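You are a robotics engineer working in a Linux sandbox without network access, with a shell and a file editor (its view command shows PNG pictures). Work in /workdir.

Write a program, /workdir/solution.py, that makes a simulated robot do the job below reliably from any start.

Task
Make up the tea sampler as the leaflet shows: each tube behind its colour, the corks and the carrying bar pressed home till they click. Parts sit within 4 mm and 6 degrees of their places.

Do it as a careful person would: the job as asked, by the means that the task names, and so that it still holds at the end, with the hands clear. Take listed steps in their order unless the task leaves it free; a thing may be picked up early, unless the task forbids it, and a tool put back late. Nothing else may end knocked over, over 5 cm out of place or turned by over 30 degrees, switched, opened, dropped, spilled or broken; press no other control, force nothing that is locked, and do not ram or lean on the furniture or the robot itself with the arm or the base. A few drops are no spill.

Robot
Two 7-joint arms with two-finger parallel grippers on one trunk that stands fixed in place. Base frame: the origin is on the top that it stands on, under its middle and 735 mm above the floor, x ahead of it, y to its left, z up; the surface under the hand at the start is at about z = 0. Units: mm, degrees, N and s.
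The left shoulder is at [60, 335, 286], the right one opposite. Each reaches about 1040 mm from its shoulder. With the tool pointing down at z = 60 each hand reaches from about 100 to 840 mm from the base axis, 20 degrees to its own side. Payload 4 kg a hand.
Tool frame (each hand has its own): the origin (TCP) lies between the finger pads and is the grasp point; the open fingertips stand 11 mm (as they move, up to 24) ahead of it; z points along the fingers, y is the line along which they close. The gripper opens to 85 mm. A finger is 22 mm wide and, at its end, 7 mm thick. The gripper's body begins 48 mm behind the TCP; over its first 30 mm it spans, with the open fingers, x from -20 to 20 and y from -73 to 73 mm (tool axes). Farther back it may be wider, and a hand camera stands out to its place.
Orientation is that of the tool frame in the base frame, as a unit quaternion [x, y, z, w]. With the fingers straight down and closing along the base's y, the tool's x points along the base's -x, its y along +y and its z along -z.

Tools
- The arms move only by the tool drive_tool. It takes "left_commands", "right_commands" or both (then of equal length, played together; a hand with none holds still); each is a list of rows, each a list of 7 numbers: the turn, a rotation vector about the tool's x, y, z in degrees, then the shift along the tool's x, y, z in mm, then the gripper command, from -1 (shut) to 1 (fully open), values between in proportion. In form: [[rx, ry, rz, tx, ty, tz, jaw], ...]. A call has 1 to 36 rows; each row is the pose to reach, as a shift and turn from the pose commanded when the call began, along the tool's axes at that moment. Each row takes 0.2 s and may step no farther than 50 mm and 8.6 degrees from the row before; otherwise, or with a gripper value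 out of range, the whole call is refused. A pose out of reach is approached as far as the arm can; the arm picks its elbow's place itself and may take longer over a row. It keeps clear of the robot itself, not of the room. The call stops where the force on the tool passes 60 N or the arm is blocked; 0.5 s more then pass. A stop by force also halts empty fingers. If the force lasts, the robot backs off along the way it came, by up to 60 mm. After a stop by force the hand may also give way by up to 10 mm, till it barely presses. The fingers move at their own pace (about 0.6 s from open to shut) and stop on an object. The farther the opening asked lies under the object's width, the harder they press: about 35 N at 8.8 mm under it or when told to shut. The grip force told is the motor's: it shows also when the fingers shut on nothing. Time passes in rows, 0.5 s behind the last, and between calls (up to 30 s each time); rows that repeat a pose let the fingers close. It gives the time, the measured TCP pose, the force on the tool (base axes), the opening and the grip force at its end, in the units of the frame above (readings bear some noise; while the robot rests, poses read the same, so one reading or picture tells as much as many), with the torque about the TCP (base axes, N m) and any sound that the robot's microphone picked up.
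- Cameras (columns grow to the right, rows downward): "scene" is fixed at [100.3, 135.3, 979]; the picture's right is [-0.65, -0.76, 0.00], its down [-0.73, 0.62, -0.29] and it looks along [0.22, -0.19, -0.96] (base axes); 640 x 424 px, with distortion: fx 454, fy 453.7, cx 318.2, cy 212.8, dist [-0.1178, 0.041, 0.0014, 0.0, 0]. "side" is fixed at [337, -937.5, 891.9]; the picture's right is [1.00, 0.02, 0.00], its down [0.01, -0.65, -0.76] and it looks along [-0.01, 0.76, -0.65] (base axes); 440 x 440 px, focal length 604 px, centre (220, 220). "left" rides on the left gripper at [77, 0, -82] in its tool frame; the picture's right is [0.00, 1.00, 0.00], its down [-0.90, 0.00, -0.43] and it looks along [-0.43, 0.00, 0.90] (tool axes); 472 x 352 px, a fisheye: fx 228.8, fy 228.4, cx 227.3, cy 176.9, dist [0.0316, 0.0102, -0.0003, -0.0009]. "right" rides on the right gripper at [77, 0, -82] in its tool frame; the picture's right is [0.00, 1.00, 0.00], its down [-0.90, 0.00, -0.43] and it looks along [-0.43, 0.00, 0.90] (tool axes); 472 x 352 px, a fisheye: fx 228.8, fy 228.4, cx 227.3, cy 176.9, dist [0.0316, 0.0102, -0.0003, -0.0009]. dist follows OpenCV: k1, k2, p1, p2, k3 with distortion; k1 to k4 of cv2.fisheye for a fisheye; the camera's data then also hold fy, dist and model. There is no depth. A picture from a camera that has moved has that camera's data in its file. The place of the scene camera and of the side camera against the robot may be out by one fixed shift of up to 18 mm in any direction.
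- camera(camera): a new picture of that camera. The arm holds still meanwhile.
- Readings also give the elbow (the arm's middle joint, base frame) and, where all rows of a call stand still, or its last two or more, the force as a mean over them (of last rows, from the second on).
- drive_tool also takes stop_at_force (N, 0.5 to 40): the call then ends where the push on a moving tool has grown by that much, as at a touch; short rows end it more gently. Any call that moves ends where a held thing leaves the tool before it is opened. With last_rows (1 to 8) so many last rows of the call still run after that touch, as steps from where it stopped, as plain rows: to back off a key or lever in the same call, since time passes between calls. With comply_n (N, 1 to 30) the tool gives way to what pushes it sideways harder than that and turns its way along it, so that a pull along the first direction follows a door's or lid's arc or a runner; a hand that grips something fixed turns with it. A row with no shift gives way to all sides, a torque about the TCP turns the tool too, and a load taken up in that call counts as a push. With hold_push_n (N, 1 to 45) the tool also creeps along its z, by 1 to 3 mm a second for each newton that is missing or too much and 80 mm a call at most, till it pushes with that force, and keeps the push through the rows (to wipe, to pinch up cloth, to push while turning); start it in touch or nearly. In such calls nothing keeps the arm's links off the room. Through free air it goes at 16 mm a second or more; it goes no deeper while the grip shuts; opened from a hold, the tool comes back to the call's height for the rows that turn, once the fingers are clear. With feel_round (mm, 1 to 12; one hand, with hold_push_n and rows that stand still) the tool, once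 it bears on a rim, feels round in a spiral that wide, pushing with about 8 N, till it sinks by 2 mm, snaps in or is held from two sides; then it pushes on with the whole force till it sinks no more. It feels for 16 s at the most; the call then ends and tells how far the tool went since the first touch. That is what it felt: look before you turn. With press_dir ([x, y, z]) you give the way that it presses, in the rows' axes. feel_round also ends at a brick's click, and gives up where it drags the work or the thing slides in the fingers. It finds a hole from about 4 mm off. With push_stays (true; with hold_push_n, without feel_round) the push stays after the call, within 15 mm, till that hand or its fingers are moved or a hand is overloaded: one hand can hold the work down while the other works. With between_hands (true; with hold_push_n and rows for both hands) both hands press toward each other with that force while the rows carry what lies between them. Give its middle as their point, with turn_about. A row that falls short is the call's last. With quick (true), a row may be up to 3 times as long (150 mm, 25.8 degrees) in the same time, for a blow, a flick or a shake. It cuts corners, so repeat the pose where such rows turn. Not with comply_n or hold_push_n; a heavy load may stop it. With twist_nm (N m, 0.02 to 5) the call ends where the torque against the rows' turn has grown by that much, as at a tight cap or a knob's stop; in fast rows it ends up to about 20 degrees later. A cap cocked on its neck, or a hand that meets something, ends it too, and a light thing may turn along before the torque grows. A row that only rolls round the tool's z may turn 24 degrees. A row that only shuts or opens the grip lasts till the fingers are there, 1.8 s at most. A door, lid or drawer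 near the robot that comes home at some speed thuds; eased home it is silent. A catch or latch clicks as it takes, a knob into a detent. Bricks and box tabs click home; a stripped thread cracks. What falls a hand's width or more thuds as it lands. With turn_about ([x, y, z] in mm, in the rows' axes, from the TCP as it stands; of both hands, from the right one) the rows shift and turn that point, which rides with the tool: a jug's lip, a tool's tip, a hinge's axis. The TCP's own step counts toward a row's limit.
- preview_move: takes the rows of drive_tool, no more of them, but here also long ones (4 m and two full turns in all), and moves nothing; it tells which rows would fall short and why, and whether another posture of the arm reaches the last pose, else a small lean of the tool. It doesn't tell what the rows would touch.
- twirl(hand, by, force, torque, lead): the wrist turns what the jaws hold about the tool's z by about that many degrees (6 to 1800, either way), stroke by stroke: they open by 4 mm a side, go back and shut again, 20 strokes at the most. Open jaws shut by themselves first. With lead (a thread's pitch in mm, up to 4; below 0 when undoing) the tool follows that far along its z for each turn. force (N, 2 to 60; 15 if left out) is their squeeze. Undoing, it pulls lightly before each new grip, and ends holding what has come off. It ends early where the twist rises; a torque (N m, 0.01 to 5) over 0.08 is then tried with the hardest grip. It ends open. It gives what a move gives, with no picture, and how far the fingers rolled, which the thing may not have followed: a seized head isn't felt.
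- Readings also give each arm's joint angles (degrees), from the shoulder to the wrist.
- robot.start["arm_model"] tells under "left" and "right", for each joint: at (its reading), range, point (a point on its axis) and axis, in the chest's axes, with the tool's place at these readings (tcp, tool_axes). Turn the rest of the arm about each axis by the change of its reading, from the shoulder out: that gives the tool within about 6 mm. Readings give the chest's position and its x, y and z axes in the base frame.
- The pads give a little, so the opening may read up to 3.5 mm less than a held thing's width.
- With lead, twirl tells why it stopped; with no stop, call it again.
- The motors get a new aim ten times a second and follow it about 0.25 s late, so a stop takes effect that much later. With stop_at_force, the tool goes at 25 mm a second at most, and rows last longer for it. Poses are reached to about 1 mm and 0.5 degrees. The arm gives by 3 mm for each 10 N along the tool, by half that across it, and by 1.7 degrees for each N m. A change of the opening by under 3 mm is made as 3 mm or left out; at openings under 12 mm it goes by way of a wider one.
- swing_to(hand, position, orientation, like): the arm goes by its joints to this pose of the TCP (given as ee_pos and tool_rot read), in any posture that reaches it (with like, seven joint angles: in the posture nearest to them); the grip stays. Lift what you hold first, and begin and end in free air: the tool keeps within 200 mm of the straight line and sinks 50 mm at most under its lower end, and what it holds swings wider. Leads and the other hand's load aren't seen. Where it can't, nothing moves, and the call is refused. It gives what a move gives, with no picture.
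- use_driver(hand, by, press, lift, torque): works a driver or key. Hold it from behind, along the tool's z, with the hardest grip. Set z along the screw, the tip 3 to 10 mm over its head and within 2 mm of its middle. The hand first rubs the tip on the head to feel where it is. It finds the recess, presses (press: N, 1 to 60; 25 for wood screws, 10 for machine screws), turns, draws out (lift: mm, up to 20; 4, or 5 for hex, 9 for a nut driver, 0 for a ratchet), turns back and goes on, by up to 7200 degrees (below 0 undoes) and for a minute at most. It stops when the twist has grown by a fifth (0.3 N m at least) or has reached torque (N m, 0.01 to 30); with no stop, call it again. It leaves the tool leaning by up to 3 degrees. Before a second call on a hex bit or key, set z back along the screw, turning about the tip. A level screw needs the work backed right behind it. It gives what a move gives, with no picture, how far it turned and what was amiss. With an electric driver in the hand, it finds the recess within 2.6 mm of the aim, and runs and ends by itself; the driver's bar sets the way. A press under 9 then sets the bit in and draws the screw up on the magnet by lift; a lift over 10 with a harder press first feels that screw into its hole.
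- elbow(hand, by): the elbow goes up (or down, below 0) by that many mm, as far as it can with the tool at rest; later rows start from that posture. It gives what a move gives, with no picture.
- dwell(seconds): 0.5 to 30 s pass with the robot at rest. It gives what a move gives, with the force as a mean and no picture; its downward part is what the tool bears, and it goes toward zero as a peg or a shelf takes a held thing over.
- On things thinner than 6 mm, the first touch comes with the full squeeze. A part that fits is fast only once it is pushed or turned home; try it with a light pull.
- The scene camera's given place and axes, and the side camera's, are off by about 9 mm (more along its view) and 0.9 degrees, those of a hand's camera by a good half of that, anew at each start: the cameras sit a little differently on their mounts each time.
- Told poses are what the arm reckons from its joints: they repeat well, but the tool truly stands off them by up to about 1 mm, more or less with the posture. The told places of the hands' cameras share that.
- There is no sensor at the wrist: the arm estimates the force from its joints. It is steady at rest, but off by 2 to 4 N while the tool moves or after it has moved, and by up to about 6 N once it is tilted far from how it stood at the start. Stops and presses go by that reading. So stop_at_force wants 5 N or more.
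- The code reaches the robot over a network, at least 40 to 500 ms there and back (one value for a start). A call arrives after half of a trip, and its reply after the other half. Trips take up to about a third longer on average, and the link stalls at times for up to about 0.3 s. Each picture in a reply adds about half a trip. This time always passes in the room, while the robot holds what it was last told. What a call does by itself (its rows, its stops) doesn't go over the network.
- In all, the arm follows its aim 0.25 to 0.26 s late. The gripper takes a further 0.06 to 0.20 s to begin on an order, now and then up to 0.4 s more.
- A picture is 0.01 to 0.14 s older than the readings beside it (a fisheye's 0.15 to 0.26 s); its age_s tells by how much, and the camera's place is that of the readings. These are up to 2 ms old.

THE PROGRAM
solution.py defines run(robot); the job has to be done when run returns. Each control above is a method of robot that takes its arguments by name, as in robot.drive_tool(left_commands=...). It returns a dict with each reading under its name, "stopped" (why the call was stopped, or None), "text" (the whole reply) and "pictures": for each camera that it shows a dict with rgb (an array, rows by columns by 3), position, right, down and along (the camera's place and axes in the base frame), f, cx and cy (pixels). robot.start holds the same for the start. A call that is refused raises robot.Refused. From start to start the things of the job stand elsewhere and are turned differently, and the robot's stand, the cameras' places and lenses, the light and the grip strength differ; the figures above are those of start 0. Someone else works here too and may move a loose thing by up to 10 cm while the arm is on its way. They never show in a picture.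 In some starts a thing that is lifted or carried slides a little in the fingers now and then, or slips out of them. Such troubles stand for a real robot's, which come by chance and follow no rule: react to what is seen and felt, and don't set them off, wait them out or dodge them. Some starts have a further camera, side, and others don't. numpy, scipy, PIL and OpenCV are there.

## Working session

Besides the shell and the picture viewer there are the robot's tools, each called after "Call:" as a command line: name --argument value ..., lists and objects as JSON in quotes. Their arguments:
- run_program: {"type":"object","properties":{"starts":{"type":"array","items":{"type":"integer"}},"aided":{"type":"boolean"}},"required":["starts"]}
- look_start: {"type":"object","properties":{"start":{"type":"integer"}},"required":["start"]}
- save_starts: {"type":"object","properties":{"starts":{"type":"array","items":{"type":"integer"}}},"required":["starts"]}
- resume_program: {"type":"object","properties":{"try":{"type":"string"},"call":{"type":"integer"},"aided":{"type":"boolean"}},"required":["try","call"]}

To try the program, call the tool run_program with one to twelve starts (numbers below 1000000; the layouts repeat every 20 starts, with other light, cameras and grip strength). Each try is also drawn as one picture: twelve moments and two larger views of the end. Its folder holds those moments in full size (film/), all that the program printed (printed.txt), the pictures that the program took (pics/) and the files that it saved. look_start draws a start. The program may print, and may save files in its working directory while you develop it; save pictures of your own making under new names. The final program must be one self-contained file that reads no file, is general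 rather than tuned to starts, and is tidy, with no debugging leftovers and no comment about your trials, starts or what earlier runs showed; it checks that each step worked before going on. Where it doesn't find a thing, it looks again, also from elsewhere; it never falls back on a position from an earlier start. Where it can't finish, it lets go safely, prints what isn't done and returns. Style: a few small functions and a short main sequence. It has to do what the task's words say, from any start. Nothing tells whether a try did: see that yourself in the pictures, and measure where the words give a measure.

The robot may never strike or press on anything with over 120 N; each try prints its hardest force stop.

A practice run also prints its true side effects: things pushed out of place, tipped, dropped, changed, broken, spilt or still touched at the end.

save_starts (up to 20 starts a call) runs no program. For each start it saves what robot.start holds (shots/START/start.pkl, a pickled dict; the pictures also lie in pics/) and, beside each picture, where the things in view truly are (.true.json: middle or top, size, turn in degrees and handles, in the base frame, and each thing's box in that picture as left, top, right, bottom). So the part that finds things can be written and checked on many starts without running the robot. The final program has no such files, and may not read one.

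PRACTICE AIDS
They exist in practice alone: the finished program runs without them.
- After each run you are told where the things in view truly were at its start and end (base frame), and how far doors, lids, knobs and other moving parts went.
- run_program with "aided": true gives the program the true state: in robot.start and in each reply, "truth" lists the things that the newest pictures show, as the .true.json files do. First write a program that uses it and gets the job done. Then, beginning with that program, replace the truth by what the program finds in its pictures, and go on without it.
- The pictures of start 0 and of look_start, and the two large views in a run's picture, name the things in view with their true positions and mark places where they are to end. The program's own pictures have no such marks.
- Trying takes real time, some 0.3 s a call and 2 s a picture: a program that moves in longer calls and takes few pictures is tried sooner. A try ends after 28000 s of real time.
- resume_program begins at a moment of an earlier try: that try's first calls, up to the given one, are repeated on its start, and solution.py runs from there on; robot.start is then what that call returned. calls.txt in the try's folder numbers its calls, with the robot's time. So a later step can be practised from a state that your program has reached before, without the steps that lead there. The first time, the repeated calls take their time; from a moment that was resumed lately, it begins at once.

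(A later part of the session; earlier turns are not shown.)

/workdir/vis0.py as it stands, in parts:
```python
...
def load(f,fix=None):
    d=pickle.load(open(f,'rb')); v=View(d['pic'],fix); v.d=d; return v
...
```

```bash
cd /workdir; python3 - <<'E'
import re,numpy as np
for s in (0,1,2,3,10,16):
    L=open(f'runs/008_start{s}/printed.txt').read().split('\n')
    print('== start',s)
    cur=None
    for l in L:
        m=re.match(r'## (grip|lift|over) (.*?) \((\[.*?\]), array\((\[.*?\])\), (.*), (\d+)\)',l)
        if m:
            d=np.array(eval(m[4]))
            if m[1]=='grip': cur=d; y0=m[5]
            elif np.abs(d-cur).max()>1.3 or int(m[6])>0: print('  ',m[1],m[2],np.round(d-cur,1),y0,m[5],'tilt',m[6])
        if 'MOVED' in l or 'leant' in l or 'left the tool' in l: print('  ',l[-150:])
    print('   snaps',[re.search(r'F \[.*?,.*?, (.*?)\]',l)[1] for l in L if 'heard' in l],set(re.findall(r'heard: [^\']*','\n'.join(L))))
    el=np.array([eval(re.search(r'el (\[.*?\])',l)[1]) for l in L if re.match(r'(sync )?l ',l)]); print('   left elbow y max',el[:,1].max(),'x min',el[:,0].min(),'z min',el[:,2].min())
    el=np.array([eval(re.search(r'el (\[.*?\])',l)[1]) for l in L if re.match(r'(sync )?r ',l)]); print('   right elbow y min',el[:,1].min(),'x min',el[:,0].min(),'z min',el[:,2].min())
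E
grep -A12 "grip cork" runs/008_start1/printed.txt | head -12 | cut -c1-200
```

```text
== start 0
   lift cork [ 0.6 -0.8  0. ] 29.0 29.0 tilt 1
   over cork [ 0.3 -0.6  0.9] 29.0 29.0 tilt 1
   lift cork [-0.1 -1.   0.7] -90.0 -90.0 tilt 1
   over cork [-0.6 -0.2  0.7] -90.0 -90.0 tilt 1
   lift cork [-0.6 -0.3 -0.1] -90.0 -90.0 tilt 1
   over cork [-0.5  0.2  0.2] -90.0 -90.0 tilt 1
   lift cork [-0.1 -0.5  0.3] -90.0 -90.0 tilt 1
   over cork [-1.1  0.1  1.2] -90.0 -90.0 tilt 1
   lift cork [ 0.6  0.2 -0.4] -90.0 -90.0 tilt 1
   over cork [ 0.6 -0.5 -0.3] -90.0 -90.0 tilt 1
   snaps ['18.2', '18.5', '19.0', '18.7', '17.8', '24.6'] {'heard: snap'}
   left elbow y max 378.1 x min 4.9 z min 574.9
   right elbow y min -431.8 x min 56.0 z min 590.0
== start 1
   lift green tea tube [-0.1  0.3 -0.1] -90.0 -90.0 tilt 1
   over green tea tube [-0.5  0.   0.2] -90.0 -90.0 tilt 1
   lift yellow tea tube [-0.4 -0.5 -0.1] -90.0 -90.0 tilt 1
   lift red tea tube [-1.1 -0.1  0.1] -90.0 -90.0 tilt 1
   over red tea tube [-0.6 -0.5  0.1] -90.0 -90.0 tilt 1
   lift blue tea tube [-0.9  0.3 -0.2] -90.0 -90.0 tilt 1
   over blue tea tube [-0.4 -0.4  0. ] -90.0 -90.0 tilt 1
   lift white tea tube [-0.3 -0.1  0.1] -90.0 -90.0 tilt 1
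   lift cork [ 0.3 -0.5 -0.4] -96.0 -96.0 tilt 1
   over cork [ 0.4 -0.4 -0.8] -96.0 -96.0 tilt 1
   lift cork [-0.5  0.2  0.3] -90.0 -90.0 tilt 1
   over cork [-0.6 -0.3 -0.3] -90.0 -90.0 tilt 1
   lift cork [-0.7 -0.5 -0.4] -90.0 -90.0 tilt 1
   over cork [-0.3 -0.4  0.2] -90.0 -90.0 tilt 1
   lift cork [ 0.2 -0.2  0.2] -90.0 -90.0 tilt 1
   over cork [ 0.1 -0.4  0.2] -90.0 -90.0 tilt 1
   lift cork [ 0.  -0.1  0.6] -90.0 -90.0 tilt 1
   over cork [0.3 0.1 0.4] -90.0 -90.0 tilt 1
   snaps ['18.5', '17.3', '17.7', '18.5', '18.3', '23.2'] {'heard: snap'}
   left elbow y max 387.1 x min 5.8 z min 599.9
   right elbow y min -349.0 x min 63.0 z min 566.9
== start 2
   lift cork [ 0.2 -0.5 -1. ] -90.0 -90.0 tilt 1
   over cork [ 0.8 -0.2 -1.1] -90.0 -90.0 tilt 1
   lift cork [-0.1  0.  -0.1] -90.0 -90.0 tilt 1
   over cork [-0.1 -0.5 -0.5] -90.0 -90.0 tilt 1
   lift cork [ 0.1 -0.3 -0.6] -90.0 -90.0 tilt 1
   over cork [-0.3 -0.4 -0.7] -90.0 -90.0 tilt 1
   lift cork [ 0.9 -0.3 -1.1] 175.0 175.0 tilt 1
   over cork [ 0.4 -0.7 -0.8] 175.0 175.0 tilt 1
   snaps ['18.0', '17.3', '18.2', '18.0', '17.3', '24.0'] {'heard: snap'}
   left elbow y max 349.1 x min 6.0 z min 585.0
   right elbow y min -430.1 x min 49.8 z min 588.1
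== start 3
   lift cork [-0.7  0.1 -0.1] -77.0 -77.0 tilt 1
   over cork [-0.4  0.1 -0.3] -77.0 -77.0 tilt 1
   lift cork [ 0.  -0.1  0.6] -90.0 -90.0 tilt 1
   over cork [-0.4 -0.4  0.2] -90.0 -90.0 tilt 1
   lift cork [-0.1 -0.4  0.3] -90.0 -90.0 tilt 1
   lift cork [-0.2  0.1 -0.1] -90.0 -90.0 tilt 1
   over cork [-0.8  0.1  1. ] -90.0 -90.0 tilt 1
   lift carrying bar [-0.1 -0.6 -2.4] -90.0 -90.0 tilt 0
   over carrying bar [ 0.  -0.4 -3.1] -90.0 -90.0 tilt 0
   snaps ['11.7', '22.9', '18.2', '18.1', '17.1', '22.4'] {'heard: snap'}
   left elbow y max 368.9 x min 4.9 z min 578.1
   right elbow y min -366.0 x min 56.0 z min 591.1
== start 10
   lift blue tea tube [-0.1  0.1 -0.8] -90.0 -90.0 tilt 1
   over blue tea tube [ 0.   0.2 -1.1] -90.0 -90.0 tilt 1
   lift cork [-0.3  0.2 -0.7] -90.0 -90.0 tilt 1
   over cork [ 0.2  0.5 -0.9] -90.0 -90.0 tilt 1
   lift cork [ 0.6  0.4 -0.3] -90.0 -90.0 tilt 1
   over cork [ 0.8 -0.2  0.3] -90.0 -90.0 tilt 1
   lift cork [0.5 0.3 0. ] -90.0 -90.0 tilt 1
   over cork [0.4 0.6 1.2] -90.0 -90.0 tilt 1
   lift cork [-0.7  0.4 -0.3] -90.0 -90.0 tilt 1
   over cork [-0.6  0.6  0.4] -90.0 -90.0 tilt 1
   snaps ['17.7', '16.4', '17.8', '18.4', '17.5', '23.1'] {'heard: snap'}
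   left elbow y max 348.9 x min 39.9 z min 535.0
   right elbow y min -647.0 x min 53.9 z min 508.0
== start 16
   over white tea tube [-0.9 -1.  -0.1] -90.0 -90.0 tilt 1
   lift cork [ 0.1 -0.5 -1. ] 103.0 103.0 tilt 1
   over cork [-0.2  0.3  0.2] 103.0 103.0 tilt 1
   lift cork [ 0.3 -0.4 -0.4] -90.0 -90.0 tilt 1
   over cork [ 0.5 -0.5  0. ] -90.0 -90.0 tilt 1
   lift cork [0.  0.2 0.1] -90.0 -90.0 tilt 1
   over cork [ 0.5 -0.5  0.5] -90.0 -90.0 tilt 1
   lift cork [ 0.1 -0.5  0. ] -90.0 -90.0 tilt 1
   over cork [ 0.8  0.7 -0.2] -90.0 -90.0 tilt 1
   lift cork [-0.6 -0.4 -0.2] -90.0 -90.0 tilt 1
   over cork [0.2 0.3 1.1] -90.0 -90.0 tilt 1
   snaps ['17.5', '19.4', '17.8', '18.0', '17.2', '24.2'] {'heard: snap'}
   left elbow y max 346.0 x min 37.0 z min 531.9
   right elbow y min -647.0 x min 53.9 z min 507.9
## grip cork ([315.0, -146.0, 23.0], array([  0.1,  -0.8, -22.1]), -96.0, 1)
r [ 315. -146.   75.] e [0.1 0.5 0.7] [ 0.16  0.   -0.16] F [1.3, 1.9, -0.1] T [-0.32, 0.24, -0.27] w 26.7 g 33.6 el [229.0, -261.2, 664.9] t 182.4 []
r [ 315. -146.  200.] e [-0.4  0.3  0.5] [ 0.24  0.08 -0.16] F [2.5, 1.3, -0.2] T [-0.25, 0.35, -0.2] w 26.7 g 34.3 el [130.1, -315.0, 701.0] t 184.0 []
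## lift cork ([315.0, -147.0, 178.0], array([  0.4,  -1.3, -22.5]), -96.0, 1)
r [422.2 -40.  200. ] e [0.  0.8 0.4] [ 0.16  0.   -0.16] F [1.1, -0.7, -1.5] T [0.06, 0.19, -0.01] w 26.7 g 34.1 el [240.9, -251.2, 657.1] t 185.8 []
r [422.2 -40.  168. ] e [0.3 0.2 0.9] [ 0.24  0.08 -0.16] F [1.0, 2.5, 0.2] T [-0.4, 0.21, -0.08] w 26.7 g 33.8 el [254.0, -244.0, 648.9] t 186.8 []
## over cork ([423.0, -41.0, 146.0], array([  0.5,  -1.2, -22.9]), -96.0, 1)
r [422.2 -40.  147. ] e [1.  1.2 0. ] [ 0.24 -0.08 -0.  ] F [1.5, 0.9, 2.2] T [-0.17, 0.2, 0.04] w 26.7 g 33.5 el [260.0, -234.0, 642.9] t 189.9 ["stopped in row 11 (right hand): the force on the tool
r [422.2 -40.  146.5] e [1.3 2.1 0. ] [ 0.32 -0.32 -0.  ] F [1.4, -0.6, 11.6] T [-0.11, 0.29, 0.04] w 26.7 g 34.0 el [260.0, -234.0, 642.9] t 191.8 []
r [422.2 -40.  145.5] e [1.  2.4 0. ] [ 0.41 -0.24 -0.  ] F [-1.6, -1.9, 18.5] T [-0.04, 0.3, 0.01] w 26.7 g 33.6 el [261.1, -234.2, 642.9] t 193.6 ['heard: snap']
r [422.2 -40.  145.5] e [0.8 2.4 0.3] [ 0.24 -0.08 -0.  ] F [2.5, 0.1, -0.4] T [0.0, 0.32, -0.02] w 45.1 g 0.1 el [261.2, -233.0, 642.9] t 195.7 []
r [422.2 -40.  215. ] e [ 0.3  0.6 -9.1] [ 0.24 -0.08 -0.  ] F [1.4, 1.8, -1.2] T [-0.1, 0.15, -0.08] w 45.1 g 0.0 el [235.9, -250.1, 659.0] t 196.9 []
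```

```bash
cd /workdir && ls && cat base.py && cat vis0.py
```

```text
base.py
cal0.pkl
mont.py
pics
runs
shots
solution.py
start0
t1.py
t2.py
t3.py
truth.py
v
vis0.py
import numpy as np, pickle, cv2
from scipy.spatial.transform import Rotation as Rot
np.set_printoptions(precision=2,suppress=True,linewidth=170)
DOWN = Rot.from_quat([0,1,0,0])
def ori(yaw=0., pitch=0., roll=0.):
    return Rot.from_euler('z',yaw,degrees=True)*Rot.from_euler('y',-pitch,degrees=True)*Rot.from_euler('x',roll,degrees=True)*DOWN
def J(w): return float(np.clip(w/42.5-1,-1,1))
class Arm:
    def __init__(s, robot, side, st):
        s.robot=robot; s.side=side; s.st=st; s.jaw=J(st['r'][side+'_grip_width']) if st['r'][side+'_gripper_force']<5 else -1.; s.cp=s.p; s.cR=s.R
    @property
    def p(s): return np.array(s.st['r'][s.side+'_ee_pos'],float)
    @property
    def R(s): return Rot.from_quat(s.st['r'][s.side+'_tool_rot'])
    def log(s,r):
        s.st['r']=r
        print(s.side[0],s.cp,'e',s.p-s.cp,(s.R*s.cR.inv()).as_rotvec(degrees=True),'F',r[s.side+'_contact_force'],'T',r[s.side+'_wrist_torque'],'w',r[s.side+'_grip_width'],'g',r[s.side+'_gripper_force'],'el',r[s.side+'_elbow'],'t',r['time_s'],[l[:230] for l in r['text'].split('\n') if not l.startswith(('left','right','chest','time_s'))])
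    def go(s,p=None,R=None,jaw=None,step=40.,hold=1,**kw):
        p0,R0=s.cp,s.cR
        R=R0 if R is None else R
        p=p0 if p is None else np.array(p,float)
        if jaw is not None: s.jaw=jaw
        d=R0.inv().apply(p-p0); rv=(R0.inv()*R).as_rotvec(degrees=True)
        n=int(max(1,np.ceil(np.linalg.norm(d)/step),np.ceil(np.linalg.norm(rv)/7.5)))
        rows=[[*(rv*k/n),*(d*k/n),s.jaw] for k in range(1,n+1)]
        rows+= [rows[-1]]*hold
        r=s.robot.drive_tool(**{s.side+'_commands':[[float(a) for a in q] for q in rows]},**kw)
        s.st['r']=r; s.cp,s.cR=p,R
        if r['stopped'] and np.linalg.norm(d)>0:
            u=(p-p0)/np.linalg.norm(p-p0); s.cp=p0+u*((s.p-p0)@u)
        if 'hold_push_n' in kw: s.cp=np.array([*s.cp[:2],s.p[2]]) if 'feel_round' not in kw else s.p
        s.log(r)
        return r
    def sync(s):
        r=s.robot.swing_to(hand=s.side,position=list(map(float,s.cp)),orientation=list(map(float,s.cR.as_quat())),like=s.st['r'][s.side+'_joint angles'])
        print('sync',end=' '); s.log(r)
    def snap(s,name,cam=None):
        r=s.robot.camera(camera=cam or s.side)
        p=r['pictures'][cam or s.side]
        pickle.dump(dict(pic=p,p=s.p,q=s.R.as_quat(),truth=r.get('truth')),open(name+'.pkl','wb'))
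        s.truth=r.get('truth')
        return p
import numpy as np, cv2, pickle, glob
from scipy.spatial.transform import Rotation as Rot
from scipy.optimize import least_squares
from scipy import ndimage as ndi
class View:
    def __init__(s,pic,fix=None):
        s.pic=pic; s.rgb=pic['rgb'].astype(np.float32)
        s.p0=np.array(pic['position'],float)
        s.R0=Rot.from_matrix(np.array([pic['right'],pic['down'],pic['along']]).T).as_matrix()
        s.fix=np.zeros(6) if fix is None else fix
    def pose(s,fix=None):
        fix=s.fix if fix is None else fix
        return s.p0+s.R0@fix[:3], s.R0@Rot.from_rotvec(fix[3:6],degrees=True).as_matrix()
    def project(s,P,fix=None):
        fix=s.fix if fix is None else fix
        p,R=s.pose(fix); q=(np.asarray(P,float)-p)@R
        r=np.hypot(q[...,0],q[...,1])+1e-9; th=np.arctan2(r,q[...,2]); k=s.pic['dist']; t2=th*th
        d=th*(1+t2*(k[0]+t2*(k[1]+t2*(k[2]+t2*k[3]))))/r
        e=fix[6:10] if len(fix)>6 else np.zeros(4)
        return np.stack([s.pic['cx']+e[0]+(s.pic['f']+e[2])*d*q[...,0],s.pic['cy']+e[1]+(s.pic['fy']+e[2]+e[3])*d*q[...,1]],-1)
    def sample(s,uv):
        uv=np.asarray(uv,np.float32)
        return np.stack([ndi.map_coordinates(s.rgb[...,c],[uv[...,1],uv[...,0]],order=1,cval=0) for c in range(3)],-1)
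    def ortho(s,x0,x1,y0,y1,z,res=0.5):
        # picture: up = +x, left = +y
        X,Y=np.meshgrid(np.arange(x1,x0,-res),np.arange(y1,y0,-res),indexing='ij')
        uv=s.project(np.stack([X,Y,X*0+z],-1)).astype(np.float32)
        return cv2.remap(s.rgb,uv[...,0],uv[...,1],cv2.INTER_CUBIC)
def load(f,fix=None):
    d=pickle.load(open(f,'rb')); v=View(d['pic'],fix); v.d=d; return v
def save(f,im): cv2.imwrite(f,np.clip(im,0,255).astype(np.uint8)[:,:,::-1])
def rect(cx,cy,z,sx,sy,step=3.,margin=1.5):
    P=[];T=[]
    for s in (-1,1):
        for y in np.linspace(-sy/2+margin,sy/2-margin,max(2,int(sy/step))): P.append([cx+s*sx/2,cy+y,z]);T.append([0,s,0])
        for x in np.linspace(-sx/2+margin,sx/2-margin,max(2,int(sx/step))): P.append([cx+x,cy+s*sy/2,z]);T.append([-s,0,0])
    return np.array(P,float),np.array(T,float)
def find_edges(v,P,T,fix,reach):
    uv=v.project(P,fix); t=v.project(P+T*.2,fix)-uv; t/=np.linalg.norm(t,axis=1,keepdims=True)+1e-9
    n=np.stack([t[:,1],-t[:,0]],1)
    s=np.arange(-reach-1,reach+1.01,.5)
    prof=sum(v.sample(uv[:,None]+n[:,None]*s[None,:,None]+t[:,None]*a) for a in (-1,0,1))/3
    g=np.linalg.norm(ndi.gaussian_filter1d(prof,1.2,axis=1,order=1,mode='nearest'),axis=2)
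    j=np.argmax(g[:,2:-2],1)+2; i=np.arange(len(j))
    a,b,c=g[i,j-1],g[i,j],g[i,j+1]
    ok=(b>=a)&(b>=c)&(b>2)
    d=s[j]+.5*np.clip(.5*(a-c)/(a-2*b+c-1e-9),-1,1)
    h,w=v.rgb.shape[:2]
    ok&=(uv[:,0]>6)&(uv[:,0]<w-7)&(uv[:,1]>6)&(uv[:,1]<h-7)
    return uv+n*d[:,None],n,ok
MOUNT_R=Rot.from_matrix(np.array([[0,1,0],[-.902,0,-.4317],[-.4317,0,.902]]).T)
def load2(f,fix):
    v=load(f,np.array(fix,float)); v.p0=v.d['p']+v.R0@MOUNT_R.inv().apply([77,0,-82]); return v
def circle(cx,cy,z,r,n=24):
    a=np.arange(n)*2*np.pi/n
    return np.stack([cx+r*np.cos(a),cy+r*np.sin(a),a*0+z],1),np.stack([-np.sin(a),np.cos(a),a*0],1)
def cat(L): return np.vstack([l[0] for l in L]),np.vstack([l[1] for l in L])
def cyl(v,x,y,z0,z1,r,n=12):
    c=v.pose()[0]; d=np.array([x-c[0],y-c[1]]); D=np.linalg.norm(d); d/=D; m=np.array([-d[1],d[0]])
    a=min(r/D,1); P=[];T=[]
    for s in (-1,1):
        q=np.array([x,y])+r*(s*m*np.sqrt(1-a*a)-d*a)
        for z in np.linspace(z0,z1,n): P.append([*q,z]);T.append([0,0,s])
    return np.array(P),np.array(T,float)
def gn(f,x,scale,it=8):
    x=np.array(x,float)
    for _ in range(it):
        r=f(x); J=np.stack([(f(x+1e-3*e)-r)/1e-3 for e in np.eye(len(x))],1)
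        w=1/(1+(r/scale)**2)
        x=x-np.linalg.solve(J.T@(J*w[:,None])+1e-4*np.eye(len(x)),J.T@(w*r))
    return x
def fit(V,model,x,reaches=(4,3,2,2)):
    for reach in reaches:
        E=[find_edges(v,*model(x,v),v.fix,reach) for v in V]
        f=lambda q:np.concatenate([((v.project(model(q,v)[0])-e)*n).sum(1)[ok] for v,(e,n,ok) in zip(V,E)])
        x=gn(f,x,reach/5,4)
    r=f(x); return x,np.mean(abs(r)<.6),len(r)
```

```bash
cd /workdir && sed -n '/^def run/,$p' solution.py | head -200; cat t1.py t2.py t3.py mont.py truth.py; nproc; python3 -c "import cv2, scipy, numpy; print(cv2.__version__, scipy.__version__, numpy.__version__)"
```

```text
def run(robot):
    st={'r':robot.start}
    L=Arm(robot,'left',st); R=Arm(robot,'right',st)
    T=robot.start['truth']; n=[0]
    pickle.dump({k:v for k,v in robot.start.items()},open('start.pkl','wb'))
    def get(T,name,near=None):
        c=[t for t in T if t['name']==name]
        if not c: return None
        return min(c,key=lambda t:np.linalg.norm(np.array(t['centre'])-near)) if near is not None else c[0]
    last={}
    def snap(A,tag,name=None):
        n[0]+=1; A.snap(f'{n[0]:03d}_{A.side[0]}_{tag}')
        if name:
            t=get(A.truth,name,A.p)
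            print('##',tag,name,None if t is None else (t['centre'],np.array(t['centre'])-A.p,t['yaw'],t['tilt']))
            return t
    rack=np.array(get(T,'sampler rack')['centre']); X,Y=rack[0]+8.2,rack[1]
    def up(A): A.log(robot.elbow(hand=A.side,by=150))
    LP=[X-40,Y+300,300]; RP=[X-60,Y-300,300]
    R.go(RP,ori()); L.go([X-20,Y+40,280],ori()); snap(L,'cal')
    L.go([X-60,Y,195],ori(0,20)); snap(L,'cal')
    L.go([X-30,Y,200],ori(45)); snap(L,'cal')
    L.go([X-30,Y+20,200],ori(90)); snap(L,'cal')
    L.go([X-60,Y+260,220],ori(90)); up(L); snap(L,'stand')
    L.go([X-90,Y+260,200],ori(0)); snap(L,'stand')
    L.go(LP,ori(90))
    R.go([X-20,Y-40,280],ori()); snap(R,'cal')
    R.go([X-60,Y,195],ori(0,20)); snap(R,'cal')
    R.go([X-30,Y,200],ori(-45)); snap(R,'cal')
    R.go([X-30,Y-20,200],ori(-90)); t=snap(R,'cal','hole plate')
    def pick(A,name,near,yaw0,w,dz,long=False,hover=40):
        for k in range(3):
            t=near; x,y,z=t['centre']; O=ori(yaw0+((t['yaw']%180)-90 if long else 0)); top=t['foot_top_z'][1]
            A.go([x,y,200],O,jaw=J(w)); A.go([x,y,top+dz+hover])
            t=snap(A,'hover',name) or near
            if np.linalg.norm(np.array(t['centre'])-near['centre'])>1.5:
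                print('## MOVED'); near=t; A.go([x,y,200]); continue
            break
        r=A.go([x,y,top+dz],step=5,stop_at_force=10)
        A.go(jaw=-1,hold=1); snap(A,'grip',name)
        A.go([x,y,top+dz+30],step=15)
        return x,y
    def held(A): return 10<st['r'][A.side+'_grip_width']
    x,y=pick(R,'hole plate',t,-90,52,9,True)
    R.go([x,y,185],ori(-90)); snap(R,'lift','hole plate')
    R.go([X,Y,185]); R.go([X,Y,170]); snap(R,'over','hole plate')
    if not held(R): print('## LOST'); R.go(RP); snap(R,'lost'); R.snap('lostscene','scene'); return
    R.go([X,Y,70],step=5,stop_at_force=8); z=R.p[2]
    if z>90: print('## JAM'); snap(R,'jam','hole plate'); return
    R.go(jaw=J(56),hold=2); R.go([X,Y,200]); R.sync(); snap(R,'done','hole plate'); R.go(RP)
    for k,c in enumerate(['green','yellow','red','blue','white']):
        name=c+' tea tube'
        x,y=pick(L,name,get(T,name),90,45,1)
        L.go([x,y,262]); up(L); snap(L,'lift',name); yy=Y+86-43*k
        L.go([X,yy,262]); L.go([X,yy,188]); snap(L,'over',name)
        if not held(L): print('## LOST'); L.go(LP); snap(L,'lost'); L.snap('lostscene','scene'); return
        L.go([X,yy,110],step=5,stop_at_force=8)
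        if L.p[2]>135: print('## JAM'); snap(L,'jam',name); return
        L.go(jaw=J(45),hold=2); L.go([X,yy,200]); L.sync(); snap(L,'done',name)
    L.go(LP); up(L)
    for k in range(5):
        R.go([X-80,Y-265,200],ori(-90),jaw=1); up(R); snap(R,'corks')
        cs=[t for t in R.truth if t['name']=='cork' and t['centre'][2]<40]
        x,y=pick(R,'cork',max(cs,key=lambda t:t['centre'][1]),-90,45,10)
        R.go([x,y,200]); snap(R,'lift','cork'); yy=Y-86+43*k
        R.go([X,yy,200]); R.go([X,yy,168]); snap(R,'over','cork')
        if not held(R): print('## LOST'); R.go(RP); snap(R,'lost'); R.snap('lostscene','scene'); return
        R.go([X,yy,140],step=3,stop_at_force=8)
        for f in (12,18,24,32):
            r=R.go(hold=5,hold_push_n=f)
            if 'heard' in r['text']: break
        R.go(jaw=J(45),hold=2); R.go([X,yy,215]); R.cp[2]=200; R.sync(); snap(R,'done','cork')
    R.go([X-150,Y,200],jaw=1); t=snap(R,'bar','carrying bar')
    x,y=pick(R,'carrying bar',t,-90,34,9,True)
    R.go([x,y,200],ori(-90)); snap(R,'lift','carrying bar')
    R.go([X,Y,200]); R.go([X,Y,182]); snap(R,'over','carrying bar')
    if not held(R): print('## LOST'); R.go(RP); snap(R,'lost'); R.snap('lostscene','scene'); return
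    R.go([X,Y,155],step=3,stop_at_force=8)
    for f in (12,18,24,32,40):
        r=R.go(hold=5,hold_push_n=f)
        if 'heard' in r['text']: break
    R.go(jaw=J(45),hold=2); R.go([X,Y,240]); R.cp[2]=225; R.sync(); snap(R,'done','carrying bar')
    R.go([X-90,Y,220],ori(0,20),jaw=1); snap(R,'end','carrying bar')
    R.go(RP,ori())
from vis0 import *
# label centroids by colour, then triangulation + hand-eye
def blobs(v):
    o=v.ortho(340,430,-140,130,29,0.5)
    lab=cv2.cvtColor(np.clip(o,0,255).astype(np.uint8),cv2.COLOR_RGB2LAB).astype(float)
    R,G,B=np.moveaxis(o,-1,0)+1
    ms=[(G>R*1.3)&(G>B*1.3),(G>R*.75)&(B<G*.45)&(G>90),(R>G*2.6)&(R>B*2)&(R>90),(B>R*1.5)&(B>G*1.3),(B>R*.78)&(B>110)&(G>R*.85)&(B<R*1.2)]
    out=[]
    for k,m in enumerate(ms):
        m=cv2.morphologyEx(m.astype(np.uint8),cv2.MORPH_OPEN,np.ones((5,5)))
        n,l,st,c=cv2.connectedComponentsWithStats(m)
        if n<2: out.append(None); continue
        j=1+np.argmax(st[1:,4]); 
        out.append((430-c[j,1]*.5,130-c[j,0]*.5,st[j,3]*.5,st[j,2]*.5) if st[j,4]>1200 else None)
    return out
for tag in 'rl':
  for f in sorted(glob.glob(f'runs/004_start0/{tag}??.pkl')):
    print(f[-7:-4],[None if b is None else tuple(round(float(a),1) for a in b) for b in blobs(load(f))])
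from vis0 import *
np.set_printoptions(precision=2,suppress=True,linewidth=150)
def labels(pitch,w,h):
    L=[rect(0,pitch*k,0,h,w) for k in range(-2,3)]
    return np.vstack([l[0] for l in L]),np.vstack([l[1] for l in L])
P0,T0=labels(43,34,14)
def place(x,P,T):
    R=Rot.from_rotvec(x[3:6],degrees=True); return R.apply(P)+x[:3],R.apply(T)
def scaled(pitch,w,h):
    k=np.round(P0[:,1]/43); P=P0.copy(); P[:,1]=k*pitch+(P0[:,1]-k*43)*w/34; P[:,0]*=h/14; return P
import sys
res={}
for tag in 'rl':
  V=[load(f) for f in sorted(glob.glob(f'runs/004_start0/{tag}??.pkl'))]
  # per-view init
  E=[]
  for v in V:
    v.p0=v.d['p']+v.R0@(Rot.from_matrix(np.array([[0,1,0],[-.902,0,-.4317],[-.4317,0,.902]]).T).inv().apply([77,0,-82])) if len(sys.argv)>1 else v.p0
    x=np.array([383.,-4.5,32,0,0,0.])
    for reach in (9,7,4,3,2):
        P,T=place(x,P0,T0); e,n,ok=find_edges(v,P,T,v.fix,reach)
        f=lambda q:np.r_[(((v.project(place(np.r_[q[:3],0,0,q[3]],P0,T0)[0])-e)*n).sum(1))[ok]]
        q=least_squares(f,x[[0,1,2,5]],loss='cauchy',f_scale=reach/4).x; x=np.r_[q[:3],0,0,q[3]]
    r=f(q); good=ok.copy(); good[ok]=abs(r)<1
    E.append((e,n,good))
  for nf in (6,10):
    def F(z):
        P,_=place(z[:6],scaled(*z[6:9]),T0)
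        return np.concatenate([((v.project(P,z[9:])-e)*n).sum(1)[ok] for v,(e,n,ok) in zip(V,E)])
    s=least_squares(F,np.r_[383.5,-4.5,29,0,0,0,43,34,14,np.zeros(nf)],loss='soft_l1',f_scale=.3)
    z=s.x; print(tag,'rack',z[:6],'dims',z[6:9],'fix',z[9:],'rms',np.std(s.fun))
    if nf==6:
      res[tag]=z
      for v,(e,n,ok) in zip(V,E):
        P,_=place(z[:6],scaled(*z[6:9]),T0)
        f=lambda q:((v.project(P+q,z[9:])-e)*n).sum(1)[ok]
        s=least_squares(f,np.zeros(3),loss='soft_l1',f_scale=.3); print('   ',s.x,round(np.std(s.fun),2),ok.sum(), v.d['p'], v.pic['position']-v.d['p']-v.R0@(Rot.from_matrix(np.array([[0,1,0],[-.902,0,-.4317],[-.4317,0,.902]]).T).inv().apply([77,0,-82])))
pickle.dump(res,open('cal0.pkl','wb'))
from vis0 import *
np.set_printoptions(precision=2,suppress=True,linewidth=150)
V=[load2(f,[2.97,0.66,1.17,-0.04,-0.29,0.28]) for f in sorted(glob.glob(f'runs/004_start0/r??.pkl'))]
print('plate holes',fit(V,lambda q,v:cat([circle(q[0],q[1]+k*q[3],q[2],q[4]) for k in range(-2,3)]),[311,-4,25,43,14]))
print('plate small',fit(V,lambda q,v:cat([circle(q[0],q[1]+k*q[3],q[2],q[4]) for k in (-1,1)]),[311,-4,25,118,4.5]))
print('plate outl',fit(V,lambda q,v:rect(*q,step=8,margin=3) if 0 else (rect(0,0,0,44,260,8,3)[0]*[q[3]/44,q[4]/260,1]+q[:3],rect(0,0,0,44,260,8,3)[1]),[311,-4,25,44,260]))
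print('pockets',fit(V,lambda q,v:cat([circle(q[0],q[1]+k*q[3],q[2],q[4]) for k in range(-2,3)]),[421,-4,33,43,13.5]))
print('rack outl',fit(V,lambda q,v:(rect(0,0,0,84,270,8,3)[0]*[q[3]/84,q[4]/270,1]+q[:3],rect(0,0,0,84,270,8,3)[1]),[413,-4,33,84,270]))
print('bar outl',fit(V,lambda q,v:(rect(0,0,0,18,260,8,3)[0]*[q[3]/18,q[4]/260,1]+q[:3],rect(0,0,0,18,260,8,3)[1]),[241,-4,34,18,260]))
for s in (-1,1):
  print('post',fit(V,lambda q,v:cyl(v,q[0],q[1],85,138,q[2]),[421,-4+s*118,4],(6,4,3,2)))
  print('post low',fit(V,lambda q,v:cyl(v,q[0],q[1],38,62,q[2]),[421,-4+s*118,6],(6,4,3,2)))
# vertical section through the posts
ims=[]
for k in (12,11):
  v=V[k]
  for yc in (114,-122):
    Z,Y=np.meshgrid(np.arange(160,0,-.2),np.arange(yc+20,yc-20,-.2),indexing='ij')
    uv=v.project(np.stack([Z*0+421,Y,Z],-1)).astype(np.float32)
    im=cv2.remap(v.rgb,uv[...,0],uv[...,1],cv2.INTER_CUBIC)*1.4
    for z in range(0,160,10):
        cv2.line(im,(0,int((160-z)*5)),(15,int((160-z)*5)),(255,255,255),1); cv2.putText(im,str(z),(16,int((160-z)*5)+4),0,.4,(255,255,255))
    ims.append(im)
save('v/a.png',np.hstack(ims+[V[1].ortho(280,480,-150,150,33,.25)[:800]*1.4]))
import sys,pickle,cv2,numpy as np
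def load(f):
    if f.endswith('.pkl'):
        d=pickle.load(open(f,'rb')); d=d.get('pic',d); return d['rgb'][:,:,::-1].copy()
    return cv2.imread(f)
def mont(ims,cols,sc=2,flip=True):
    ims=[cv2.resize(i[::-1,::-1] if flip else i,None,fx=sc,fy=sc,interpolation=cv2.INTER_CUBIC) for i in ims]
    h=max(i.shape[0] for i in ims); w=max(i.shape[1] for i in ims)
    ims=[np.pad(i,((0,h-i.shape[0]),(0,w-i.shape[1]),(0,0))) for i in ims]
    while len(ims)%cols: ims.append(ims[0]*0)
    return np.vstack([np.hstack(ims[k:k+cols]) for k in range(0,len(ims),cols)])
if __name__=='__main__':
    out,cols,sc=sys.argv[1],int(sys.argv[2]),float(sys.argv[3])
    cv2.imwrite(out,mont([load(f) for f in sys.argv[4:]],cols,sc))
import json,glob,pickle
def truth(i):
    d={}
    for f in sorted(glob.glob(f'shots/{i}/pics/*.true.json')):
        for t in json.load(open(f))['things']:
            d[(t['name'],tuple(t['centre']))]=t
    return list(d.values())
if __name__=='__main__':
  for i in range(20):
    s=pickle.load(open(f'shots/{i}/start.pkl','rb'))
    T=truth(i)
    print('---',i,s['left_ee_pos'],s['right_ee_pos'], [k for k in ('scene','side') if k in s])
    sh={'sampler work board':'B','sampler rack':'R','hole plate':'P','carrying bar':'bar','sampler leaflet':'L','cork':'c'}
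    print('; '.join(f"{sh.get(t['name'],t['name'].split()[0])} {int(t['centre'][0])},{int(t['centre'][1])}"+(f",{int(t['centre'][2])} y{int(t['yaw'])} {[int(a) for a in t['size']]}" if t['name'] in sh and t['name']!='cork' else '') for t in sorted(T,key=lambda t:t['name'])))
2
4.12.0 1.16.1 2.3.5
```

```bash
cd /workdir && ls runs runs/008_start0 runs/008_start5 shots/0 shots/0/pics; python3 - <<'E'
import pickle
s=pickle.load(open('shots/3/start.pkl','rb'))
print(s.keys())
for k,p in s['pictures'].items(): print(k,{a:(b if a!='rgb' else b.shape) for a,b in p.items()})
for i in range(20):
    s=pickle.load(open(f'shots/{i}/start.pkl','rb'))
    print(i,list(s['pictures']),s['left_ee_pos'],s['right_ee_pos'],s['pictures']['scene']['position'],s['pictures']['scene']['rgb'].shape, s['pictures']['left']['rgb'].shape)
E
```

```text
runs:
002_start5
003_start0
004_start0
005_start0
006_start0
007_start0
008_start0
008_start1
008_start10
008_start16
008_start2
008_start3
008_start5
008_start8

runs/008_start0:
001_l_cal.pkl
002_l_cal.pkl
003_l_cal.pkl
004_l_cal.pkl
005_l_stand.pkl
006_l_stand.pkl
007_r_cal.pkl
008_r_cal.pkl
009_r_cal.pkl
010_r_cal.pkl
011_r_hover.pkl
012_r_grip.pkl
013_r_lift.pkl
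014_r_over.pkl
015_r_done.pkl
016_l_hover.pkl
017_l_grip.pkl
018_l_lift.pkl
019_l_over.pkl
020_l_done.pkl
021_l_hover.pkl
022_l_grip.pkl
023_l_lift.pkl
024_l_over.pkl
025_l_done.pkl
026_l_hover.pkl
027_l_grip.pkl
028_l_lift.pkl
029_l_over.pkl
030_l_done.pkl
031_l_hover.pkl
032_l_grip.pkl
033_l_lift.pkl
034_l_over.pkl
035_l_done.pkl
036_l_hover.pkl
037_l_grip.pkl
038_l_lift.pkl
039_l_over.pkl
040_l_done.pkl
041_r_corks.pkl
042_r_hover.pkl
043_r_grip.pkl
044_r_lift.pkl
045_r_over.pkl
046_r_done.pkl
047_r_corks.pkl
048_r_hover.pkl
049_r_grip.pkl
050_r_lift.pkl
051_r_over.pkl
052_r_done.pkl
053_r_corks.pkl
054_r_hover.pkl
055_r_grip.pkl
056_r_lift.pkl
057_r_over.pkl
058_r_done.pkl
059_r_corks.pkl
060_r_hover.pkl
061_r_grip.pkl
062_r_lift.pkl
063_r_over.pkl
064_r_done.pkl
065_r_corks.pkl
066_r_hover.pkl
067_r_grip.pkl
068_r_lift.pkl
069_r_over.pkl
070_r_done.pkl
071_r_bar.pkl
072_r_hover.pkl
073_r_grip.pkl
074_r_lift.pkl
075_r_over.pkl
076_r_done.pkl
077_r_end.pkl
calls.txt
film
film.png
pics
printed.txt
solution.py
start.pkl

runs/008_start5:
001_l_cal.pkl
002_l_cal.pkl
003_l_cal.pkl
004_l_cal.pkl
005_l_stand.pkl
006_l_stand.pkl
007_r_cal.pkl
008_r_cal.pkl
009_r_cal.pkl
010_r_cal.pkl
011_r_hover.pkl
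012_r_grip.pkl
013_r_lift.pkl
014_r_over.pkl
015_r_lost.pkl
calls.txt
film
film.png
lostscene.pkl
pics
printed.txt
solution.py
start.pkl

shots/0:
pics
start.pkl

shots/0/pics:
000_left.json
000_left.png
000_left.true.json
000_right.json
000_right.png
000_right.true.json
000_scene.json
000_scene.png
000_scene.true.json
000_side.json
000_side.png
000_side.true.json
dict_keys(['stopped', 'text', 'time_s', 'left_ee_pos', 'left_tool_rot', 'left_contact_force', 'left_wrist_torque', 'left_grip_width', 'left_gripper_force', 'left_joint angles', 'left_elbow', 'right_ee_pos', 'right_tool_rot', 'right_contact_force', 'right_wrist_torque', 'right_grip_width', 'right_gripper_force', 'right_joint angles', 'right_elbow', 'chest position', 'chest axes', 'pictures', 'arm_model'])
scene {'position': array([ -4.2,  51.2, 977.7]), 'right': array([-0.1609, -0.987 ,  0.    ]), 'down': array([-0.9182,  0.1497, -0.3667]), 'along': array([ 0.3619, -0.059 , -0.9303]), 'f': 511.6, 'cx': 318.2, 'cy': 212.8, 'fy': 511.3, 'dist': array([-0.1178,  0.041 ,  0.0014,  0.    ,  0.    ]), 'model': 'radial', 'age_s': 0.042, 'rgb': (424, 640, 3)}
right {'position': array([ 417.7, -225.6,  340.4]), 'right': array([ 0.    ,  1.    , -0.0019]), 'down': array([9.036e-01, 8.000e-04, 4.284e-01]), 'along': array([ 0.4284, -0.0017, -0.9036]), 'f': 228.8, 'cx': 227.3, 'cy': 176.9, 'fy': 228.4, 'dist': array([ 0.0316,  0.0102, -0.0003, -0.0009]), 'model': 'fisheye', 'age_s': 0.184, 'rgb': (352, 472, 3)}
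left {'position': array([369.3, 110. , 382.8]), 'right': array([-7.e-04,  1.e+00, -5.e-04]), 'down': array([9.028e-01, 8.000e-04, 4.299e-01]), 'along': array([ 4.299e-01, -1.000e-04, -9.028e-01]), 'f': 228.8, 'cx': 227.3, 'cy': 176.9, 'fy': 228.4, 'dist': array([ 0.0316,  0.0102, -0.0003, -0.0009]), 'model': 'fisheye', 'age_s': 0.179, 'rgb': (352, 472, 3)}
side {'position': array([ 410.2, -671.8,  686.7]), 'right': array([0.9764, 0.2159, 0.    ]), 'down': array([ 0.1459, -0.6597, -0.7373]), 'along': array([-0.1592,  0.7199, -0.6756]), 'f': 486.6, 'cx': 220.0, 'cy': 220.0, 'age_s': 0.026, 'rgb': (440, 440, 3)}
0 ['scene', 'right', 'left', 'side'] [439.3, 135.6, 284.4] [411.3, -206.4, 349.0] [100.3 135.3 979. ] (424, 640, 3) (352, 472, 3)
1 ['scene', 'right', 'left', 'side'] [423.3, 178.2, 348.6] [425.9, -173.0, 334.6] [  5.4 -35.3 932.7] (424, 640, 3) (352, 472, 3)
2 ['scene', 'right', 'left', 'side'] [364.3, 93.2, 358.6] [415.3, -196.7, 350.7] [ -89.1  -83.8 1313.8] (424, 640, 3) (352, 472, 3)
3 ['scene', 'right', 'left', 'side'] [446.3, 109.9, 301.1] [494.1, -226.1, 259.2] [ -4.2  51.2 977.7] (424, 640, 3) (352, 472, 3)
4 ['scene', 'right', 'left', 'side'] [359.9, 109.1, 350.8] [460.4, -289.9, 277.0] [ 80.8  -4.5 991.2] (424, 640, 3) (352, 472, 3)
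5 ['scene', 'right', 'left', 'side'] [409.5, 208.5, 278.3] [483.4, -248.3, 327.3] [126.1 -66.8 992.9] (424, 640, 3) (352, 472, 3)
6 ['scene', 'right', 'left', 'side'] [535.9, 88.9, 261.0] [415.0, -350.5, 338.1] [-165.9 -128.8 1275.9] (424, 640, 3) (352, 472, 3)
7 ['scene', 'right', 'left', 'side'] [426.9, 172.2, 290.6] [459.4, -291.2, 356.0] [123.6  27.  986.8] (424, 640, 3) (352, 472, 3)
8 ['scene', 'right', 'left', 'side'] [421.9, 182.2, 319.1] [435.8, -146.3, 270.8] [-57.8 -39.3 962.3] (424, 640, 3) (352, 472, 3)
9 ['scene', 'right', 'left', 'side'] [478.3, 258.1, 334.8] [437.5, -141.6, 322.0] [ 54.8 256.9 949.6] (424, 640, 3) (352, 472, 3)
10 ['scene', 'right', 'left', 'side'] [458.8, 29.1, 364.8] [387.5, -380.9, 340.8] [132.2 -74.9 985.1] (424, 640, 3) (352, 472, 3)
11 ['scene', 'right', 'left', 'side'] [434.7, 149.9, 308.3] [466.6, -278.5, 348.7] [ 13.8 -45.  976.8] (424, 640, 3) (352, 472, 3)
12 ['scene', 'right', 'left', 'side'] [429.7, 163.6, 353.4] [399.7, -226.6, 356.6] [-113.6  114.8 1269.2] (424, 640, 3) (352, 472, 3)
13 ['scene', 'right', 'left', 'side'] [433.7, 153.1, 276.7] [448.2, -307.2, 255.3] [ 85.5   4.2 984.1] (424, 640, 3) (352, 472, 3)
14 ['scene', 'right', 'left', 'side'] [367.6, 80.9, 338.1] [460.7, -290.7, 288.6] [ 95.2 -34.1 968.2] (424, 640, 3) (352, 472, 3)
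15 ['scene', 'right', 'left', 'side'] [447.4, 107.0, 323.5] [478.5, -258.3, 310.0] [  62.4 -234.6  939.1] (424, 640, 3) (352, 472, 3)
16 ['scene', 'right', 'left', 'side'] [457.7, 42.9, 364.0] [418.2, -346.9, 298.5] [  51.8 -264.4  955.6] (424, 640, 3) (352, 472, 3)
17 ['scene', 'right', 'left', 'side'] [540.0, 58.6, 311.0] [492.9, -438.2, 286.7] [  77.6  -90.7 1007.1] (424, 640, 3) (352, 472, 3)
18 ['scene', 'right', 'left', 'side'] [441.1, 129.4, 306.5] [466.1, -279.9, 358.6] [ 26.2 -85.6 969.3] (424, 640, 3) (352, 472, 3)
19 ['scene', 'right', 'left', 'side'] [541.3, 45.8, 281.2] [373.0, -268.8, 314.8] [ 67.3  93.6 979.8] (424, 640, 3) (352, 472, 3)
```

View /workdir/start0/pics/000_scene.png

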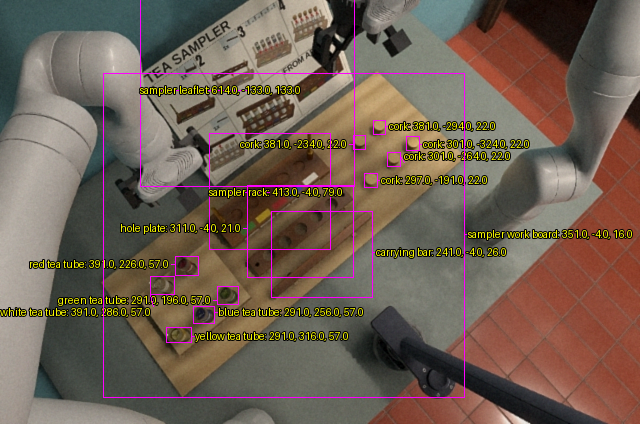

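```bash
cd /workdir && d=runs/008_start2; python3 mont.py v/a.png 4 1 $d/001_* $d/002_* $d/003_* $d/004_* $d/005_* $d/006_* $d/007_* $d/010_* $d/011_* $d/012_* $d/013_* $d/014_* $d/015_* $d/016_* $d/017_* $d/018_*
```

```text
(no output)
```

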